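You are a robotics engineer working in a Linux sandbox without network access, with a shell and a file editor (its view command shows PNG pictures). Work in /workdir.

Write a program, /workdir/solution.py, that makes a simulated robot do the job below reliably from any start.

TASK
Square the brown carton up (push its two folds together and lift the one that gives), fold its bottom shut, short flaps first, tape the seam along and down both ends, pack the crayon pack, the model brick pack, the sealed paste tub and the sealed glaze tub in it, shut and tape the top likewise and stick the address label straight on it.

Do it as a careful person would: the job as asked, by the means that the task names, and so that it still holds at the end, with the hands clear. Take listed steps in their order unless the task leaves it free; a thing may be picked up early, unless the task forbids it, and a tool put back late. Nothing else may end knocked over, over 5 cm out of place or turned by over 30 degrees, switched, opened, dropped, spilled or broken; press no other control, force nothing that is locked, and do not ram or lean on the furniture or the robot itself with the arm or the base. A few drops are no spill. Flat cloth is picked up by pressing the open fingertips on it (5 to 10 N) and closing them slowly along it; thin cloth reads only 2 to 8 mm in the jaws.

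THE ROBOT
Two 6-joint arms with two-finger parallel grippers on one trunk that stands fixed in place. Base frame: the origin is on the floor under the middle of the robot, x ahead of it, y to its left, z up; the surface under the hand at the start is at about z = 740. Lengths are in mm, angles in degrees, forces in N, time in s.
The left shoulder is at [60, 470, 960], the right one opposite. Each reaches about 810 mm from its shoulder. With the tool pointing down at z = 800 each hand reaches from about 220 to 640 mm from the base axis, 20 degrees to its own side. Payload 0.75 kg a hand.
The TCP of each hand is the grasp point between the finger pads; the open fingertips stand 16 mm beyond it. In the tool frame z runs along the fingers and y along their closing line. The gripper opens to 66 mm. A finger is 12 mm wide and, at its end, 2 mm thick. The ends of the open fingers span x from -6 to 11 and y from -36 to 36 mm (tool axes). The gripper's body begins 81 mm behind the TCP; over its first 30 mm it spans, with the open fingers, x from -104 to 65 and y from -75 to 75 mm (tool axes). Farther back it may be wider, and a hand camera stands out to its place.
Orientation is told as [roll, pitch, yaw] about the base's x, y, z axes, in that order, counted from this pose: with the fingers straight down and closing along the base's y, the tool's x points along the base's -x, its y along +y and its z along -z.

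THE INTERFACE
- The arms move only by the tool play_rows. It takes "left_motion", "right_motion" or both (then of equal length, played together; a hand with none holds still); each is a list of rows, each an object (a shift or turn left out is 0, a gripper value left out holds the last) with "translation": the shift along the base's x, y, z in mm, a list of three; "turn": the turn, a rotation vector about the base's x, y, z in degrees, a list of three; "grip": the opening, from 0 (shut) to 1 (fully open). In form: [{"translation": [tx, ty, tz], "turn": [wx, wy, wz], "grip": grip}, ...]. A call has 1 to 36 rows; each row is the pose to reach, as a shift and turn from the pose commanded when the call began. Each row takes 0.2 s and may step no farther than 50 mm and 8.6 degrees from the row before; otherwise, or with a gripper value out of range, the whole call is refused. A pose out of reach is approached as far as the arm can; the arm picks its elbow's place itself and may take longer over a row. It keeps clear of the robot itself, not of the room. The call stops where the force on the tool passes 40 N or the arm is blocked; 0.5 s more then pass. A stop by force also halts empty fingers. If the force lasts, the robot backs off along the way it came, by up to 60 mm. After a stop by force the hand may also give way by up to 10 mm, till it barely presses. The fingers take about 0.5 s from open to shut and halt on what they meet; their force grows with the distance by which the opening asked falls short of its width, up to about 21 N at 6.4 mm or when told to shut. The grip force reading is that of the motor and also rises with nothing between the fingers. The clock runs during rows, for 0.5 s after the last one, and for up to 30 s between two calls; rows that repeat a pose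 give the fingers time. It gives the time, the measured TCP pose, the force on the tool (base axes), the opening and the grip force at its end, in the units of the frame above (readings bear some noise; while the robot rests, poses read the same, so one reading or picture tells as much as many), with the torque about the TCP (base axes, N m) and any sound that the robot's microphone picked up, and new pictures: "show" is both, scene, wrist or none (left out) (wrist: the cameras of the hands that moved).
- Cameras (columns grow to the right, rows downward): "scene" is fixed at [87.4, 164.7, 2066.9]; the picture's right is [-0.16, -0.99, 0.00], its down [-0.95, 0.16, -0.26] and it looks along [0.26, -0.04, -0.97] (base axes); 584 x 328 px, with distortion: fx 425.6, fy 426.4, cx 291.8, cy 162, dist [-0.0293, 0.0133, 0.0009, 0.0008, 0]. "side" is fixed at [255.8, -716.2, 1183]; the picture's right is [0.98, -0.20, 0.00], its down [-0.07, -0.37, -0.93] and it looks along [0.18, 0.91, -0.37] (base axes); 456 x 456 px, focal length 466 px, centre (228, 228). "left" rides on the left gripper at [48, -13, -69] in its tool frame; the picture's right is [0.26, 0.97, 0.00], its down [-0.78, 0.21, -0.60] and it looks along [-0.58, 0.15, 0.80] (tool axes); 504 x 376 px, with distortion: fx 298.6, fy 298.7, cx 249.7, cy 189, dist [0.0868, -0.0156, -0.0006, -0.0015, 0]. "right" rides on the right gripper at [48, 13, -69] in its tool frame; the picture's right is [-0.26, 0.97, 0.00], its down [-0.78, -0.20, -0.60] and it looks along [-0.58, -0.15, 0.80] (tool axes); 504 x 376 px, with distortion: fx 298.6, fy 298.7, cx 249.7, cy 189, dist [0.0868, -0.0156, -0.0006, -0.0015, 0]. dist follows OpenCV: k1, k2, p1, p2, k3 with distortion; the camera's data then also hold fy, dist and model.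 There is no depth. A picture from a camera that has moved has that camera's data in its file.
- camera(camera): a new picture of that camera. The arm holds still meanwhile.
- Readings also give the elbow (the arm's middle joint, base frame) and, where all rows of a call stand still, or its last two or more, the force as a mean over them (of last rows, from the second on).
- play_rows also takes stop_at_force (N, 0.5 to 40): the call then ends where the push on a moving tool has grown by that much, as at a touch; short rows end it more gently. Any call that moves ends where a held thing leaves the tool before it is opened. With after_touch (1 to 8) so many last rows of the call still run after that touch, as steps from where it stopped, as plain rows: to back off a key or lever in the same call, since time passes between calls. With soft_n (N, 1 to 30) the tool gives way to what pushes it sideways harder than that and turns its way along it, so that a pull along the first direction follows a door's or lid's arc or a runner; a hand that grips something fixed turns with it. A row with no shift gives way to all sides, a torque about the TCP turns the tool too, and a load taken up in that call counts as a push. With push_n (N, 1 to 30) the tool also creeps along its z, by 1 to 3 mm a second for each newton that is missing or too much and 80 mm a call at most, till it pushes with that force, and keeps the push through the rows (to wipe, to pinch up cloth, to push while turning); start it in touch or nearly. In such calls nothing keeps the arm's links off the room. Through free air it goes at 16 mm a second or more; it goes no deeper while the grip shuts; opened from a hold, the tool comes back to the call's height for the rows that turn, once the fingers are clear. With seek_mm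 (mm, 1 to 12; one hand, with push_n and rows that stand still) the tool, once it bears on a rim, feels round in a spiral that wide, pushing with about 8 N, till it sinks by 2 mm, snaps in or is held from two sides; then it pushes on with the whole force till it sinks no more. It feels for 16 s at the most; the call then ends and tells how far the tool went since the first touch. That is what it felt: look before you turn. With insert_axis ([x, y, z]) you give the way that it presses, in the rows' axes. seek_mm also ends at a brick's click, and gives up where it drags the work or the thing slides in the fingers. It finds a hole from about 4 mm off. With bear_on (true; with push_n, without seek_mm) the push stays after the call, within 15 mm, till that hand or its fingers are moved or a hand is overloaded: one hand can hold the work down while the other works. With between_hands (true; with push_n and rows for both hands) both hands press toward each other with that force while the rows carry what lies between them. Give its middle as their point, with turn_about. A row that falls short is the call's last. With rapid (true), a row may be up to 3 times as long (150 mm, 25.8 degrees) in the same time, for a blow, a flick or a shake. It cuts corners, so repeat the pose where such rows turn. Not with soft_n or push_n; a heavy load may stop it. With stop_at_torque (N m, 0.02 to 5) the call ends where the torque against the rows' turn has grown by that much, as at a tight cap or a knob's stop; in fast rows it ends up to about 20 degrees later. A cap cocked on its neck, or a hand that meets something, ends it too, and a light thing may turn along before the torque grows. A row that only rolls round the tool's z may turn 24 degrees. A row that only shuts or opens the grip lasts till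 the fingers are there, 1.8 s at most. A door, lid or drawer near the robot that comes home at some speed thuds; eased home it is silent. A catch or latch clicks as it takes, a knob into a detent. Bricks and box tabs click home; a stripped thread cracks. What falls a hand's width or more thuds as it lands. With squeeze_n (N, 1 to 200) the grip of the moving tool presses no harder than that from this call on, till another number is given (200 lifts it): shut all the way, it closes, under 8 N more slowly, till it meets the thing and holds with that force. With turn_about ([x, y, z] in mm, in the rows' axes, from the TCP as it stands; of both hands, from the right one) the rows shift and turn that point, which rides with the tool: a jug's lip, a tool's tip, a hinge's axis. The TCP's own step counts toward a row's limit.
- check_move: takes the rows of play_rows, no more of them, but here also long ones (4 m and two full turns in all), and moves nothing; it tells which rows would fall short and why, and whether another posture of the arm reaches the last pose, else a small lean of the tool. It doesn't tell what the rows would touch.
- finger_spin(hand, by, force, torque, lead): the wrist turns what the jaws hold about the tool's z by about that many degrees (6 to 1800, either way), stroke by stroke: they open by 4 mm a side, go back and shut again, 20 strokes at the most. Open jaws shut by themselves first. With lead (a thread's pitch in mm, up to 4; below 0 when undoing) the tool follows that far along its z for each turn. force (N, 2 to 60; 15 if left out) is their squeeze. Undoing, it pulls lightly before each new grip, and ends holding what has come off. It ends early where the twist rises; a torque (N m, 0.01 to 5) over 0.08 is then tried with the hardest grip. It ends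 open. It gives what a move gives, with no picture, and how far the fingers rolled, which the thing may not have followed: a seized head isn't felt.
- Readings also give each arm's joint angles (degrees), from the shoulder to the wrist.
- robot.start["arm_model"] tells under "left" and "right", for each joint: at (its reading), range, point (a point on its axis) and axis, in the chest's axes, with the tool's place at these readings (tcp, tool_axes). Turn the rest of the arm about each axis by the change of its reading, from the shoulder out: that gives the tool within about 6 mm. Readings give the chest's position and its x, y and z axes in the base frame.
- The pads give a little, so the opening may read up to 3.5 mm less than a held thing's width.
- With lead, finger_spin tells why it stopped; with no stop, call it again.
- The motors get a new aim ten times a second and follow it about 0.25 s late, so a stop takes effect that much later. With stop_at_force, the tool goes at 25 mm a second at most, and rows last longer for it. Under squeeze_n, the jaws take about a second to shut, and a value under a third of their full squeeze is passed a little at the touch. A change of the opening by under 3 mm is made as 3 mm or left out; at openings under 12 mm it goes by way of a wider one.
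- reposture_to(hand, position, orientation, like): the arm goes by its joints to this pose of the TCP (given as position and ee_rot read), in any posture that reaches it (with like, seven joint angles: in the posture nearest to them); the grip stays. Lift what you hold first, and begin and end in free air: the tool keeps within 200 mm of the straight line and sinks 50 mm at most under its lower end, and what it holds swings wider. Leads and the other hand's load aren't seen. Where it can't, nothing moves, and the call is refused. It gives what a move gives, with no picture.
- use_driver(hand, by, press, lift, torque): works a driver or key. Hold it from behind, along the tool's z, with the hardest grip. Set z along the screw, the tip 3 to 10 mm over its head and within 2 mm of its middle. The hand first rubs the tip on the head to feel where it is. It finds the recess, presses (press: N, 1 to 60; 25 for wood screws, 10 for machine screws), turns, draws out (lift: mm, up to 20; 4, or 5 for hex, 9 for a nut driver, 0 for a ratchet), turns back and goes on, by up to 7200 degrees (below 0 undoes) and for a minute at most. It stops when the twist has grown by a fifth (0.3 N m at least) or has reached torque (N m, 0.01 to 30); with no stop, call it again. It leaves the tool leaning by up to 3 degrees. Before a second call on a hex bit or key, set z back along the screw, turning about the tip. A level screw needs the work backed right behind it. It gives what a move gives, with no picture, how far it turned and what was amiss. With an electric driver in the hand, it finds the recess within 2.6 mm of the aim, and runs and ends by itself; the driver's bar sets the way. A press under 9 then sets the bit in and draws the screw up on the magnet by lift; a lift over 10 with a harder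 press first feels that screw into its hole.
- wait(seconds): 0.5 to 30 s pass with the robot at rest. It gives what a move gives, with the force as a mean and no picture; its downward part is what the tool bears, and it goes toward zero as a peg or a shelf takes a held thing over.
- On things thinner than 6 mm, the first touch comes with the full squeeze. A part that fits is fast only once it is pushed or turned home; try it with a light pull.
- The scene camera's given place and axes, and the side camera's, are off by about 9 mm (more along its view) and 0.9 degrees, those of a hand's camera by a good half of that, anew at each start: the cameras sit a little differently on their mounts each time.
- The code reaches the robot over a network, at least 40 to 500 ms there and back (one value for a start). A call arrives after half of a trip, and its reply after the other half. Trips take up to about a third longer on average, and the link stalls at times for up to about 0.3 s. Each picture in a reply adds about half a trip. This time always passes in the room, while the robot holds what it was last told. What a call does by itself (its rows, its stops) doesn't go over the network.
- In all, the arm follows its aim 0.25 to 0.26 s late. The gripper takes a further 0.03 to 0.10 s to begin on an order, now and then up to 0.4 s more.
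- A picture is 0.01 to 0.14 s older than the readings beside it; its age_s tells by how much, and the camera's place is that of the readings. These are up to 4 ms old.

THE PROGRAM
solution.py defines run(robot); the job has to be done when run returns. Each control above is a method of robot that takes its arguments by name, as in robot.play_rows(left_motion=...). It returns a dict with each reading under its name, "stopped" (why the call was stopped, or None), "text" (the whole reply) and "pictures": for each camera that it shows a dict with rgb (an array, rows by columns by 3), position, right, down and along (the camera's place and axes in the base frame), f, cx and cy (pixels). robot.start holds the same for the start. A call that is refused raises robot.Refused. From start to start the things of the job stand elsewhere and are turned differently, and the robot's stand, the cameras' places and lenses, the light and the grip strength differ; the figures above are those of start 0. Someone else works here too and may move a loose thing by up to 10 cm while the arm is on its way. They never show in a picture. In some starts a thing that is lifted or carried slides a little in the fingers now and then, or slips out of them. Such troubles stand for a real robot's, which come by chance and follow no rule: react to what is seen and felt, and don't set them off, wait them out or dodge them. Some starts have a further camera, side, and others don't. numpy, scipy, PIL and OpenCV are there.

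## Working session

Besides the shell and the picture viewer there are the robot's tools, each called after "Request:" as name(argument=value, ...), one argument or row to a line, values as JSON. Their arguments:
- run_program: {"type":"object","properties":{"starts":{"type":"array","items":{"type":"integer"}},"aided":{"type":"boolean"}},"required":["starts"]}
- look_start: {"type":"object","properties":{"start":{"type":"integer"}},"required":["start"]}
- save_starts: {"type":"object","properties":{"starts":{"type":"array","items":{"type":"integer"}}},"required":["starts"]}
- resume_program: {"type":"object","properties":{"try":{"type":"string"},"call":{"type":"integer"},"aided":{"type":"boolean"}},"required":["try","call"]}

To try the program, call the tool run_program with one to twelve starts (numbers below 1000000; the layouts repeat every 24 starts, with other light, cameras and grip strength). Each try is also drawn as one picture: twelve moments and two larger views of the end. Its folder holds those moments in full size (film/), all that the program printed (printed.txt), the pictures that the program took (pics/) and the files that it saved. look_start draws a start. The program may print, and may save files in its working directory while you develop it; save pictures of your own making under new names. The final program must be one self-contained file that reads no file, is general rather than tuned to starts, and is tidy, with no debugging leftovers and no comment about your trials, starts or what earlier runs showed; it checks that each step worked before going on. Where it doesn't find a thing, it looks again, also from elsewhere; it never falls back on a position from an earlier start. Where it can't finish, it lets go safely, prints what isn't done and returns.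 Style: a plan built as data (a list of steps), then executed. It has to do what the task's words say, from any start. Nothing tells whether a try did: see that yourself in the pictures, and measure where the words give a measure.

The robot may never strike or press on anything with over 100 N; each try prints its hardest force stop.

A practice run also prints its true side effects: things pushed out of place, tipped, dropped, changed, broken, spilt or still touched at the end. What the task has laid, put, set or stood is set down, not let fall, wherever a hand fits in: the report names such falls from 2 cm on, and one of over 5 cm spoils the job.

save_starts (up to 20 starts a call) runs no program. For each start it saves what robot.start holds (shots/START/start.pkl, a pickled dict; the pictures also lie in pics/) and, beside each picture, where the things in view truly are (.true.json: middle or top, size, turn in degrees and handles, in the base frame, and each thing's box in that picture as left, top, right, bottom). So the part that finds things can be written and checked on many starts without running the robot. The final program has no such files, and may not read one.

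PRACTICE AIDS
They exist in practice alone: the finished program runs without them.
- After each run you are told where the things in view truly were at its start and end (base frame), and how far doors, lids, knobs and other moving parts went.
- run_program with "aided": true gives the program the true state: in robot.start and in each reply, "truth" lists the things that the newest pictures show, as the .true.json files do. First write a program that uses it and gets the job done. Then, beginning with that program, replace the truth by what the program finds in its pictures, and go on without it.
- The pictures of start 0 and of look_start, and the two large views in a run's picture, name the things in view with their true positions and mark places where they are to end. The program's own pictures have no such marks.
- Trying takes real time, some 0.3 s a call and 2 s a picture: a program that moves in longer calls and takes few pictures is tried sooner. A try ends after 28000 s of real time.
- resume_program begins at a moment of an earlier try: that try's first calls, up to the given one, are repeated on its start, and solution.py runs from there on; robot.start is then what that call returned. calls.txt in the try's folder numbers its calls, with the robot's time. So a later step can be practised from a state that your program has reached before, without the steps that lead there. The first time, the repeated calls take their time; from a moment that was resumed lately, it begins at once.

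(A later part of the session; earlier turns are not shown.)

```bash
cd /workdir; wc -l src/*.py; ls runs | tail -20
```

```text
   362 src/arm.py
   124 src/carton.py
   236 src/eyes.py
   191 src/find.py
   621 src/job.py
   273 src/moves.py
    56 src/plan.py
   241 src/sight.py
    95 src/things.py
   103 src/world.py
  2302 total
107_start224
107_start225
107_start226
108_start217
108_start218
108_start219
108_start226
109_start228
109_start229
109_start230
110_start229
110_start231
110_start233
110_start234
111_start229
112_start253
112_start256
112_start257
112_start258
113_start253
```

```bash
cd /workdir; cat src/job.py
```

```text
from find import *

# ---------------------------------------------------------------- the steps of the job

NEAR_EDGE, FAR_EDGE = 330, 612
STANDING, UPRIGHT = TABLE + 50.6 + FLAP, TABLE + TOP
HANGING = STANDING + 22
WRIST_UP = A([0, 0, 0, -150, -50, 0])
# The height at which each thing is gripped, and its place in the carton: along, across, and turned by.
# The tall ones stand in the middle, clear of the short flaps' swing.
SPOTS = {'crayon pack': (20, 55, 5, 0), 'model brick pack': (30, -25, -31, 90), 'paste tub': (36, -25, 41, 0), 'glaze tub': (35, 32, -47, 0)}


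def upright(x, y, bearing, z):
    return Pose([x, y, z], rz(bearing))


def lying(frame, opening):
    """The carton with its front wall on the table at frame."""
    carton = Carton(frame @ Pose(R=np.column_stack([Y, Z, X])), opening)
    return carton.at(carton.pose + (frame([0, 0, BOARD]) - carton.wall('front').p))


def under(carton):
    return Pose([*carton.wall('front').p[:2], TABLE], rz(bearing_of(carton.pose.R[:, 2])))


def on_side(pose):
    return Pose([pose.p[0], pose.p[1] + 20, TABLE + WIDTH / 2], rz(bearing_of(pose.R[:, 0]) - 9) @ rx(90))


def gun_in_hand(grip):
    """Its balls, its load and its roller, in the tool's axes."""
    gun = grip.inv()
    return np.column_stack([gun(GUN_BALLS[:, :3]), GUN_BALLS[:, 3]]), (.3, gun([-110, 35, 0])), gun.p


def choose(first, spread, margins, enough=12, count=260):
    """The place near first whose least margin is greatest; margins yields them for a place."""
    best = (-np.inf, None)
    for change in np.random.default_rng(4).normal(size=(count, len(first))) * np.linspace(0, 1.3, count)[:, None] ** .6:
        least, cost = enough, np.linalg.norm(change)
        for margin in margins(*(first + change * spread)) if enough - cost > best[0] else [-np.inf]:
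            least = min(least, margin)
            if least - cost <= best[0]:
                break
        else:
            best = (least - cost, first + change * spread, least)
    return best[1:]


class Job(Finder):
    def __init__(self, robot):
        super().__init__(robot)
        self.packed, self.grips = {}, {}
        self.sealed, self.gun_home = False, None

    def step(self, name, *arguments):
        getattr(self, name)(*arguments)

    def paths(self, frame, moves):
        paths = {arm: [(frame @ m.poses[k], m.gaps[k]) for m in moves if m.poses[k]] for k, arm in enumerate(self.arms)}
        return {arm: ([pose for pose, _ in paths[arm]], paths[arm][0][1]) for arm in (self.R, self.L) if paths[arm]}

    def approach(self, frame, moves, extra=()):
        for arm, (path, gap) in self.paths(frame, moves).items():
            if moves[0].poses[self.arms.index(arm)]:
                self.travel(arm, path, gap, extra)

    def perform(self, frame, moves):
        for move in moves:
            how = dict({'speed': 60}, **move.how)
            settle, firm = how.pop('settle', False), how.pop('firm', False)
            paths = {arm: frame @ pose for arm, pose in zip(self.arms, move.poses) if pose}
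            self.move(paths, forces={arm: frame.R @ f for arm, f in zip(self.arms, move.push) if f is not None},
                      grips={arm: gap for arm, gap in zip(self.arms, move.gaps) if gap is not None}, **how)
            if settle:
                self.settle(*paths)
            for arm in paths:
                arm.make_up(firm)

    def do(self, frame, moves, extra=()):
        self.approach(frame, moves, extra)
        self.perform(frame, moves[1:])

    def back_off(self, arm):
        """Back along the fingers, or straight up from pressing or with a load, as far as the arm can."""
        way = Z if arm.holds or arm.force[2] < -5 else -arm.target.R[:, 2]
        self.move({arm: arm.target}, forces={arm: NONE})
        for length in (65, 50, 35, 20):
            try:
                return self.move({arm: arm.target + length * way}, speed=50)
            except Unreachable:
                continue

    def pause(self, seconds):
        self.read(self.robot.wait(seconds=seconds))

    def ease(self, frame, moves, carried=None, without=None):
        """How well the arms can make these moves: the least room of the joints (degrees) or clearance (2 mm)."""
        least = np.inf
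        blocks = self.obstacles(without)
        for arm, (path, gap) in self.paths(frame, moves).items():
            tracks = postures(arm, path, False)
            if not tracks:
                return -50
            track = max(tracks, key=lambda t: min(map(room, t)))
            own, arm.carried = arm.carried, arm.carried if carried is None else A(carried).reshape(-1, 4)
            space, things = Space(arm, blocks), Space(arm, blocks[len(self.room):])
            clearance = min(*(space.clearance(q, False) for q in track), *(things.clearance_of(pose, gap or 0) for pose in path))
            bends, elbow = track[:, 4] * np.sign(track[0, 4]), track[:, 2].min()
            least = min(least, *map(room, track), bends.min(), clearance / 2 + 2, elbow - 58 if without else elbow / 2 - 10)
            arm.carried = own
        return least

    def leeway(self, *cartons):
        """How far they keep from the other things, on the same scale."""
        points = np.vstack([block.rim() for blocks in self.things.values() for block in blocks])
        gaps = [block.distance(points) for carton in cartons for block in carton.blocks().values()]
        return (min(gaps) if min(gaps) > 3 else min(carton.footprint.distance(points) for carton in cartons)) / 2 + 2

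    # ---- squaring up

    def line_up(self):
        """Drags the flat carton to where both hands can work on it."""
        def margins(x, y, yaw):
            frame = Pose([x, y, TABLE], rz(yaw))
            yield frame([-126.6, -25, 0])[0] - NEAR_EDGE + 6
            yield farthest - lying(frame, 2).corners[:, 0].max() + 12
            yield self.leeway(lying(frame, 2), lying(frame, 110))
            yield self.ease(frame, sum(crack_moves(), []))
            yield self.ease(Pose(), hook_moves(lying(frame, 55)))

        if self.carton.opening > 40:
            return
        farthest = max(FAR_EDGE, self.carton.corners[:, 0].max())
        for attempt in range(4):
            now = under(self.see_carton(spread=(5, 5, 2), opening=1))
            (x, y, yaw), least = choose(A([max(now.p[0], 472), now.p[1], 0]), [12, 12, 4], margins, 10)
            if min(margins(*now.p[:2], bearing_of(now.R[:, 0]))) > least - 2 - attempt:
                return
            start, goal = (frame @ Pose([0, -75, 0]) for frame in (now, Pose([x, y, TABLE], rz(yaw))))
            ways = [[start.toward(goal, share) + bow * np.sin(share * np.pi) * Y for share in (.15, .3, .5, .75, 1)] for bow in (0, 12, -12, 25, -25)]
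            way = max(ways, key=lambda way: min(8, self.leeway(*(lying(frame @ Pose([0, 75, 0]), 2) for frame in way[:-1]))))
            self.do(start, [press_flat(90), press_flat(6, settle=True), press_flat(0, speed=20), press_flat(0, 8)])
            for frame in way:
                self.perform(frame, [press_flat(0, 8, speed=40, spin=12)])
            self.perform(goal, [press_flat(6, speed=30), press_flat(70)])
            self.carton = lying(goal @ Pose([0, 75, 0]), 2)
        raise Failed('the flat carton does not get to a good place')

    def open_up(self):
        if self.carton.opening > 40:
            return
        frame = under(self.carton)
        crack, widen, leave = crack_moves()
        self.do(frame, crack)
        flat, views = self.carton, [self.overview(), self.view(self.R)]
        fits = [self.fit_carton(views, flat.opened(a), [5, 8, 3], 5) for a in (4, 26)]
        self.note('crack', *[(round(c.opening), round(f.found), f.shown) for c, f in fits])
        if best_fit(fits)[0].opening < 15:
            raise Failed('the fold has not given')
        self.perform(frame, widen + leave)
        self.carton = self.carton.opened(55)
        if self.see_carton(opening=10).opening < 40:
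            raise Failed('the carton has not opened')

    def take_up(self):
        """The right hand takes the carton by a long bottom flap and holds it bottom up."""
        R, carton = self.R, self.carton
        if carton.pose.R[2, 2] > .5:
            self.do(Pose(), carry_moves(carton, carton.pose)[0])
        else:
            self.do(Pose(), hook_moves(carton))
            carton = carton.at(R.target @ pinch(carton.flap('back', 'bottom'), 33, 0).inv() @ carton.pose).turned_over()
        self.carton, held = carton, R.target.inv() @ carton.pose
        points = held(carton.pose.inv()(carton.hull.rim(45)))
        R.take('carton', np.column_stack([points, [4] * len(points)]))
        self.check_hold(R, BOARD)
        self.move({R: R.target + 40 * Z})
        self.carton = carton.at(R.target @ held)
        self.go(R, R.ik((self.shearing_place() + 25 * Z) @ held.inv()))
        R.take('carton')
        self.carton = carton.at(R.pose @ held)
        self.check_hold(R, BOARD)
        self.see_carton(spread=(8, 8, 4, 8, 3, 3), opening=6)

    def shearing_place(self):
        def margins(x, y):
            frame = upright(x, y, 90, HANGING)
            yield self.leeway(Carton(frame, opening), Carton(frame, 45))
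            yield self.ease(frame, sum(shear_moves(opening, wall), []), ())
            yield x - NEAR_EDGE - 70

        opening, wall = self.carton.opening, self.carton.wall('front').inv() @ self.R.target
        return upright(*choose(A([420, -75]), [15, 25], margins)[0], 90, HANGING)

    def bring_held(self, goal, **how):
        self.move({self.R: goal @ self.carton.pose.inv() @ self.R.target}, **how)
        self.carton = self.carton.at(goal)

    def square_up(self):
        """Shears the hanging carton beyond square until it stays square, and stands it where it is to be shut."""
        self.take_up()
        frame = self.shearing_place()
        for _ in range(4):
            self.bring_held(frame, speed=40)
            push, back = shear_moves(self.carton.opening, self.carton.wall('front').inv() @ self.R.target)
            self.do(frame, push)
            self.pause(14)
            self.perform(frame, back)
            self.carton = Carton(frame)
            if self.see_carton(spread=(6, 6, 3, 5, 2, 2), opening=6).opening < 93:
                break
        self.park(self.L)
        self.set_carton_down(self.working_place(STANDING)[0])
        if abs(self.see_carton(opening=4).opening - 90) > 4:
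            raise Failed('the carton is not square')

    def set_carton_down(self, place):
        R = self.R
        self.bring_held(upright(*place, HANGING), speed=60)
        self.settle(R)
        self.bring_held(upright(*place, STANDING), speed=25)
        R.take(None)
        self.grip({R: 30})
        self.back_off(R)

    # ---- shutting and taping the end that is up

    def elbow_room(self, frame):
        """How far the end of the gun's handle keeps from the left arm while that holds the carton."""
        tracks = postures(self.L, [frame @ corner_moves()[0][-1].poses[0]])
        ends = A([(frame @ move.poses[1] @ GUN_GRIP.inv())(GUN_BALLS[-1, :3]) for move in tape_moves(GUN_GRIP)[5]])
        points, radii = balls(self.L, tracks[0][0], 0) if tracks else (ends, 0)
        return (np.linalg.norm(points - ends[:, None], axis=2) - radii).min() - GUN_BALLS[-1, 3]

    def work_margins(self, x, y, bearing, z):
        frame = upright(x, y, bearing, z)
        yield self.leeway(self.carton.at(frame)) - 4
        yield self.elbow_room(upright(x, y, bearing - 2.5, z)) / 3 + 2
        yield self.ease(frame, short_moves()) + 3
        yield self.ease(frame, sum(tape_moves(GUN_GRIP), []), gun_in_hand(GUN_GRIP)[0], 'tape gun')
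        yield self.ease(frame, long_moves(-16 * (z < STANDING - 20)) + sum(seam_moves(), [])) + 3
        yield self.ease(frame, crease_moves())
        yield self.ease(frame, sum(corner_moves(), []))
        if frame.p[2] > UPRIGHT + 20:
            yield self.ease(Pose(), tumble_moves(self.carton.at(frame), on_side(frame), *TO_SIDE))

    def work_margin(self):
        pose = self.carton.pose
        return min(self.work_margins(*pose.p[:2], bearing_of(pose.R[:, 0]), pose.p[2]))

    def carry(self, goal):
        """Sets the carton at goal, by a long flap that stands up or else between both hands; tells whether there was room to."""
        ways = [sum(carry_moves(self.carton, goal, *grip), []) for grip in (('front', 33, 180), ('back', -30, 0)) if abs(self.carton.angles(grip[:1])) < 25]
        ways = [(min(4, self.ease(Pose(), moves)), moves) for moves in ways + [tumble_moves(self.carton, goal, *LEVEL)]]
        ease, moves = max(ways, key=lambda way: way[0])
        if ease > 2:
            self.do(Pose(), moves)
            self.carton = self.carton.at(goal)
        return ease > 2

    def working_place(self, z):
        return choose(A([412, -127, 114.5]), [12, 16, 3], lambda *place: self.work_margins(*place, z), 8)

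    def bring_to_work(self):
        if self.carton.pose.p[2] > UPRIGHT + 20 and self.carton.angles(SHORT).min() < 48 and abs(self.carton.opening - 90) > 4:
            self.square_up()
        place, least = self.working_place(self.carton.pose.p[2])
        for attempt in range(4):
            margin = self.work_margin()
            if margin > min(least - 2, 4) - attempt or not self.carry(upright(*place, self.carton.pose.p[2])) and margin > 0:
                return
            self.see_carton(LONG)
        raise Failed('the carton does not get to a good place')

    def stand_long_flaps(self):
        """Gets them upright or a little outward, clear of the short ones' way."""
        peaks = A([30.0, 30.0])
        for _ in range(5):
            angles = self.carton.angles(LONG)[::-1]
            if angles.max() > 3:
                self.do(self.carton.pose, each(*(spread_moves(a, min(a - 8, -30)) for a in angles)))
                self.carton.set(LONG, -12)
            elif angles.min() < -16:
                self.do(self.carton.pose, each(*(raise_moves(a, peak if a < -12 else a + 20) for a, peak in zip(angles, peaks))))
                self.carton.set(LONG, -10)
                peaks += 6
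            else:
                return
            self.see_carton(LONG)
        raise Failed('the long flaps do not stand up')

    def fold_short_flaps(self):
        for _ in range(4):
            angles = self.carton.angles(SHORT)
            if angles.min() > 85:
                return
            if angles.min() < 48:
                self.do(self.carton.pose, short_moves(max(0, angles.min() - 10)))
                self.carton.set(SHORT, 68)
            else:
                self.do(self.carton.pose, crease_moves())
                self.carton.set(SHORT, 93)
            self.see_carton(WALLS)
        raise Failed('the short flaps do not stay down')

    def fold_long_flaps(self):
        """It ends with the left hand holding both down."""
        carton = self.carton
        far, near = carton.angles(LONG) - 2
        self.do(carton.pose, each(long_moves(near), long_moves(far)))
        carton.set(WALLS, 90)
        self.perform(carton.pose, seam_moves()[0])
        if self.see_carton(LONG, (6, 6, 3)).angles(LONG).min() < 82:
            raise Failed('the long flaps do not stay down')
        self.carton.set(LONG, 90)
        if self.work_margin() < -1:
            raise Failed('the carton has moved out of good reach')

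    def gun_path(self, gun, grip):
        """From where the hand is on the lying gun till that is lifted, as far as the wrist can follow."""
        return [pose for pose in tipping(gun, grip) if -172 < self.R.ik(pose, WRIST_UP)[3] < -90]

    def fetch_gun(self):
        R = self.R
        path = self.gun_path(self.find('tape gun'), GUN_GRIP)

        def hand(height):
            return Pose((self.places['tape gun'] @ GUN_GRIP).p + height * Z, path[0].R)

        self.go(R, R.ik(hand(75), WRIST_UP), 56)
        self.settle(R)
        self.places['tape gun'] = self.confirm('tape gun', R)
        path = self.gun_path(self.places['tape gun'], GUN_GRIP)
        self.move({R: hand(12)}, speed=60)
        self.settle(R)
        self.move({R: hand(0)}, speed=25)
        self.grip({R: 0}, hold=5)
        if not 15 < R.gap < 27:
            raise Failed('the hand has missed the handle')
        self.gun_home = self.gun_home or self.places['tape gun']
        del self.things['tape gun']
        self.hold_gun(GUN_GRIP)
        self.move({R: path}, speed=60)
        self.check_hold(R, 21)

    def hold_gun(self, grip):
        self.grips['tape gun'] = grip
        self.R.take('tape gun', *gun_in_hand(grip))

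    def measure_gun(self):
        grip, fit = self.gun_grip(self.grips['tape gun'])
        if fit.share < .3:
            raise Failed('the gun does not show in the hand')
        self.hold_gun(grip)
        stages = tape_moves(grip)
        if not postures(self.R, self.paths(self.carton.pose, sum(stages, []))[self.R][0], False):
            raise Failed('the gun has turned too far in the hand')
        return stages

    def roller(self):
        """Where the readings put its middle, from the middle of the carton's top."""
        return self.carton.pose.inv()(self.R.pose(self.R.point)) - TOP * Z

    def perform_until(self, moves, done):
        return any(self.perform(self.carton.pose, [move]) or done() for move in moves)

    def tape(self):
        frame = self.carton.pose
        stages = tape_moves(self.grips['tape gun'])
        self.approach(frame, sum(stages, []))
        self.perform(frame, self.measure_gun()[0][1:2])
        near, up, over, first, second, down, cut, away = self.measure_gun()
        self.taped = None
        self.perform(frame, near[2:] + up)
        wall = self.roller()[0]
        if not self.perform_until(over, lambda: self.roller()[0] > wall + 6) or self.perform_until(first, lambda: self.roller()[2] < 2):
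            raise Failed('the roller has not got onto the top')
        hold, leave = corner_moves()
        self.perform(frame, seam_moves()[1])
        self.do(frame, hold)
        if self.perform_until(second, lambda: self.roller()[2] < 0 or abs(self.roller()[1]) > 14):
            raise Failed('the roller has left the seam')
        self.perform(frame, down)
        self.perform_until(cut, lambda: 'snap' in self.sounds)
        self.perform(frame, away[:1] + leave)
        self.park(self.L)
        self.perform(frame, away[1:])

    def put_back(self, name):
        arm, pose = next(arm for arm in self.arms if arm.holds == name), self.gun_home if name == 'tape gun' else self.places[name]
        path = self.gun_path(pose, self.grips[name])[::-1] if name == 'tape gun' else [pose @ self.grips[name] + z * Z for z in (80, 25, 0)]
        self.travel(arm, path)
        self.move({arm: path[1:]}, speed=30)
        if arm.gap < 1 and name != 'label':
            raise Failed(f'the {name} has left the hand')
        arm.take(None)
        self.grip({arm: min(66, arm.gap + 30)})
        self.move({arm: arm.target + 100 * Z})
        self.know(name, pose)

    def tidy_gun(self):
        """Brings a gun that has been dropped back to its place."""
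        if any(A(self.places['tape gun'].apart(self.gun_home)) > [20, 12]):
            self.fetch_gun()
            self.put_back('tape gun')
        self.gun_home = None

    def see_tape(self):
        """Notes whether tape holds the flaps, and whether it seals them: all along the seam and down both ends."""
        frame = self.see_carton(LONG).pose
        stations = [frame @ Pose([along, 0, TOP]) for along in range(-104, 105, 16)]
        stations += [frame @ Pose([end * LENGTH / 2, 0, TOP - down], ry(end * 90)) for end in (-1, 1) for down in (12, 22, 32)]
        covers = []
        for aside in (0, 25, -25):
            for arm in self.arms:
                end = frame([-arm.side * LENGTH / 2, 0, TOP - 10])
                covers.append(list(self.tape_cover(self.look(arm, end, bearing_of(end - frame.p) + aside, 45, 260), stations)))
            best = [max((c for c in column if c is not None), default=None) for column in zip(*covers)]
            self.note('tape', [None if b is None else round(b, 2) for b in best])
            if None not in best and min(best) > .25:
                break
        covered = [cover is None or cover > .25 for cover in best]
        self.taped = bool(sum(covered[:-6]) > 4 and self.carton.angles(LONG).max() > 70)
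        if self.taped:
            self.carton.set(WALLS, 90)
        self.sealed = self.taped and all(covered)

    def check_tape(self):
        self.see_tape()
        if not self.sealed:
            raise Failed('the tape does not cover the seam and both ends')

    # ---- turning over and packing

    def tumble(self, goal, how):
        moves = tumble_moves(self.carton, goal, *how)
        self.approach(Pose(), moves)
        self.perform(Pose(), moves[1:3])
        held = self.R.target.inv() @ self.carton.pose
        try:
            self.perform(Pose(), moves[3:-1])
        finally:
            self.carton = self.carton.at(self.R.target @ held)
        self.carton = self.carton.at(goal)
        self.perform(Pose(), moves[-1:])

    def packing_place(self):
        def margins(x, y, bearing):
            frame = upright(x, y, bearing, UPRIGHT)
            yield self.leeway(Carton(frame))
            yield Carton(frame).hull.distance(grippers) / 2 + 2
            yield self.ease(frame, spread_moves(0, -115) + [one(LEFT, tip_at([-22, -25, -35], DOWN @ rz(90)))]) + 2
            if self.taped:
                yield self.ease(Pose(), tumble_moves(self.carton, frame @ Pose(R=rx(180)), *TO_BOTTOM))

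        grippers = np.vstack([self.places[name]([[0, y, 100] for y in (-78, 0, 78)]) for name in ITEMS if 'pack' in name])
        return upright(*choose(A([375, -8, 95]), [8, 10, 3], margins)[0], UPRIGHT)

    def turn_over(self):
        if self.taped and self.carton.pose.R[2, 2] > .5:
            self.tumble(on_side(self.carton.pose), TO_SIDE)
            self.see_carton()
        if self.taped and self.carton.pose.R[2, 2] > -.5:
            self.tumble(self.packing_place() @ Pose(R=rx(180)), TO_BOTTOM)
        if self.taped:
            self.carton, self.taped, self.sealed = self.carton.turned_over(), False, False
        self.see_carton(WALLS)
        place = self.packing_place()
        if any(A(self.carton.pose.apart(place)) > [30, 10]) and self.carry(place):
            self.see_carton(WALLS)

    def spread_long_flaps(self):
        for _ in range(3):
            angles = self.carton.angles(LONG)[::-1]
            if angles.max() < -52:
                return
            self.do(self.carton.pose, each(*(spread_moves(a, -115) for a in angles)))
            self.carton.set(LONG, -66)
            self.see_carton(LONG)
        raise Failed('the long flaps do not stay spread')

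    def plan_packing(self, name, foot):
        """The grip that leaves most room for taking the thing and putting it in: that room, its pose on the foot, and the foot at both ends."""
        (length, width, thickness), (height, *place, yaw) = THINGS[name].size, SPOTS[name]
        turns, middle = [Pose(R=rz(a)) for a in range(0, 360, 180 if length > width else 15)], Pose(thickness / 2 * Z)
        feet = [(foot @ t @ middle @ Pose(R=rx(lean)) @ middle.inv(), abs(lean)) for t in turns for lean in ((0, -9, 9, -17, 17) if length > width else (0,))]
        packed = [block for other, pose in self.packed.items() for block in THINGS[other].blocks(self.carton.pose @ pose)]
        space, inside, found = self.space(self.L, width + 10), Space(self.L, packed + [self.carton.blocks()[wall] for wall in WALLS]), []

        def worth(hand, *heights):
            return max([min(*map(room, t), *(space.clearance(q, False) for q in t)) for t in postures(self.L, [hand + z * Z for z in heights], False)], default=-99)

        for pitch in (-24, -18, -9, 0, 9, 18):
            for along in np.unique(np.linspace(width - length, length - width, 5) / 2):
                grip = tip_at([along, 0, height], ry(pitch) @ DOWN) @ Pose([0, 0, 10])
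                picks = [(min(worth(pose @ grip, 60, 0), space.clearance_of(pose @ grip, 66) + 12, 12) - lean / 3, pose) for pose, lean in feet]
                puts = [(min(worth(hand, 130, 60, 0), inside.clearance_of(hand, width) + 6), pose)
                        for pose in (Pose([*place, FLOOR], rz(yaw)) @ t for t in turns) for hand in [self.carton.pose @ pose @ grip]]
                pick, put = (max(choices, key=lambda choice: choice[0]) for choices in (picks, puts))
                found.append((min(pick[0], put[0]) - abs(along) * .05 - abs(pitch) * .03, grip, pick[1], put[1]))
        return max(found, key=lambda choice: choice[0])

    def pack(self, name):
        if name in self.grips and self.note_packed(name):
            return
        L, (length, width, height) = self.L, THINGS[name].size
        middle, pose = Pose(height / 2 * Z), self.find(name)
        blocks = self.things.pop(name)
        worth, grip, foot, spot = self.plan_packing(name, pose @ middle.inv())
        self.note('packing', worth, turn_of(grip.R @ DOWN), grip.p, spot.p, bearing_of(spot.R[:, 0]))
        if worth < -3:
            raise Failed(f'there is no room to pack the {name}')
        self.travel(L, [foot @ grip + 55 * Z, foot @ grip], 66, blocks)
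        self.settle(L)
        foot = self.confirm(name, L) @ pose.inv() @ foot
        self.move({L: foot @ grip + (height - grip([2.8, 0, 16])[2] + 5) * Z})
        self.settle(L)
        self.move({L: foot @ grip}, speed=40)
        self.grip({L: 0}, hold=5)
        middles = grip.inv()([[x, 0, height / 2] for x in np.linspace(width - length, length - width, 3) / 2])
        self.places[name], self.grips[name] = foot @ middle, middle.inv() @ grip
        L.take(name, np.column_stack([middles, [np.hypot(width, height) / 2] * 3]), (.1, middles[1]))
        self.move({L: foot @ grip + 70 * Z}, speed=60)
        self.check_hold(L, width)
        hand = self.carton.pose @ spot @ grip
        self.travel(L, [hand + 135 * Z, hand])
        self.check_hold(L, width)
        self.view(L)
        self.move({L: hand + 45 * Z}, speed=60)
        self.settle(L)
        self.move({L: hand + -Z}, speed=30, persist=0)
        L.take(None)
        self.grip({L: width + 6})
        self.move({L: hand + 135 * Z}, speed=60)
        self.see_carton()
        if not self.note_packed(name):
            raise Failed(f'the {name} is not in the carton')

    def note_packed(self, name):
        pose = self.see_in_carton(name)
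        if pose:
            self.packed[name] = pose
        return pose

    def check_hold(self, arm, width):
        if not max(.8, width - 6) < arm.gap < width + 3:
            raise Failed(f'the {arm.holds} is not in the hand')

    # ---- the label

    def peel_label(self):
        if self.L.holds:
            return
        reach, pull = peel_moves()
        frame = self.find('label')
        self.approach(frame, reach + pull)
        self.settle(self.L)
        self.confirm('label', self.L)
        self.perform(frame, reach[1:] + pull)
        self.grips['label'] = reach[-1].poses[0]
        self.L.take('label', LABEL_BALLS)

    def stick_label(self):
        L, frame = self.L, self.see_carton().pose
        self.do(frame, label_moves()[0][:2])
        slip, fit = self.label_slip(self.look(self.R, L.pose([0, -10, 60]), bearing_of(-frame.R[:, 0]), 45, 300))
        if fit.share < .5:
            L.take(None)
            raise Failed('the label is not in the hand')
        lay, pin, press = label_moves(slip)
        self.perform(frame, lay[1:])
        L.take(None)
        self.do(frame, pin)
        self.park(L)
        self.perform(frame, press)

    def check_label(self):
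        frame = self.see_carton().pose
        view = self.look(self.R, frame([0, LABEL_SIDE, TOP]), rise=75, distance=280)
        pose, _ = STUCK_LABEL.spot(view, frame.p, 110, Pose((frame.p[2] + TOP) * Z))
        pose, fit = STUCK_LABEL.fit([view], pose, [4, 4, 4])
        pose = frame.inv() @ pose
        self.note('label', pose.p, wrap(bearing_of(pose.R[:, 0]), 180), fit.share)
        if fit.share < .5 or abs(wrap(bearing_of(pose.R[:, 0]), 180)) > 6 or abs(pose.p[1]) > 44:
            raise Failed('the label does not lie straight on the top')

    # ---- after a mishap

    def withdraw(self, arm):
        """Out of whatever the hand is at, with what it means to hold."""
        if arm.holds != 'label' and arm.gap < 1 or arm.holds == 'carton' and arm.gap > 7:
            arm.take(None)
        if arm.holds == 'carton':
            return self.set_carton_down([*self.carton.pose.p[:2], 90])
        if not arm.holds and 1 < arm.gap < 40:
            self.grip({arm: min(66, arm.gap + 30)}, forces={arm: NONE})
        if self.carton and self.carton.hull.distance(balls(arm, arm.goal, arm.gap)[0]) < 30:
            self.back_off(arm)

    def clear_hands(self, keep=()):
        for arm in (self.R, self.L):
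            self.withdraw(arm)
        self.park()
        for arm in self.arms:
            if arm.holds and arm.holds not in keep:
                self.put_back(arm.holds)
        self.park()

    def recover(self):
        self.clear_hands(keep=['label'])
        if self.gun_home and 'tape gun' not in self.things:
            self.find('tape gun')
        if self.carton and any(A(self.carton.pose.apart(self.carton.resting().pose)) > [6, 4]):
            self.see_fallen_carton()
        if self.taped is None:
            self.see_tape()
        elif self.carton:
            self.see_carton(WALLS if self.carton.pose.R[2, 2] > .5 else (), opening=10)
```

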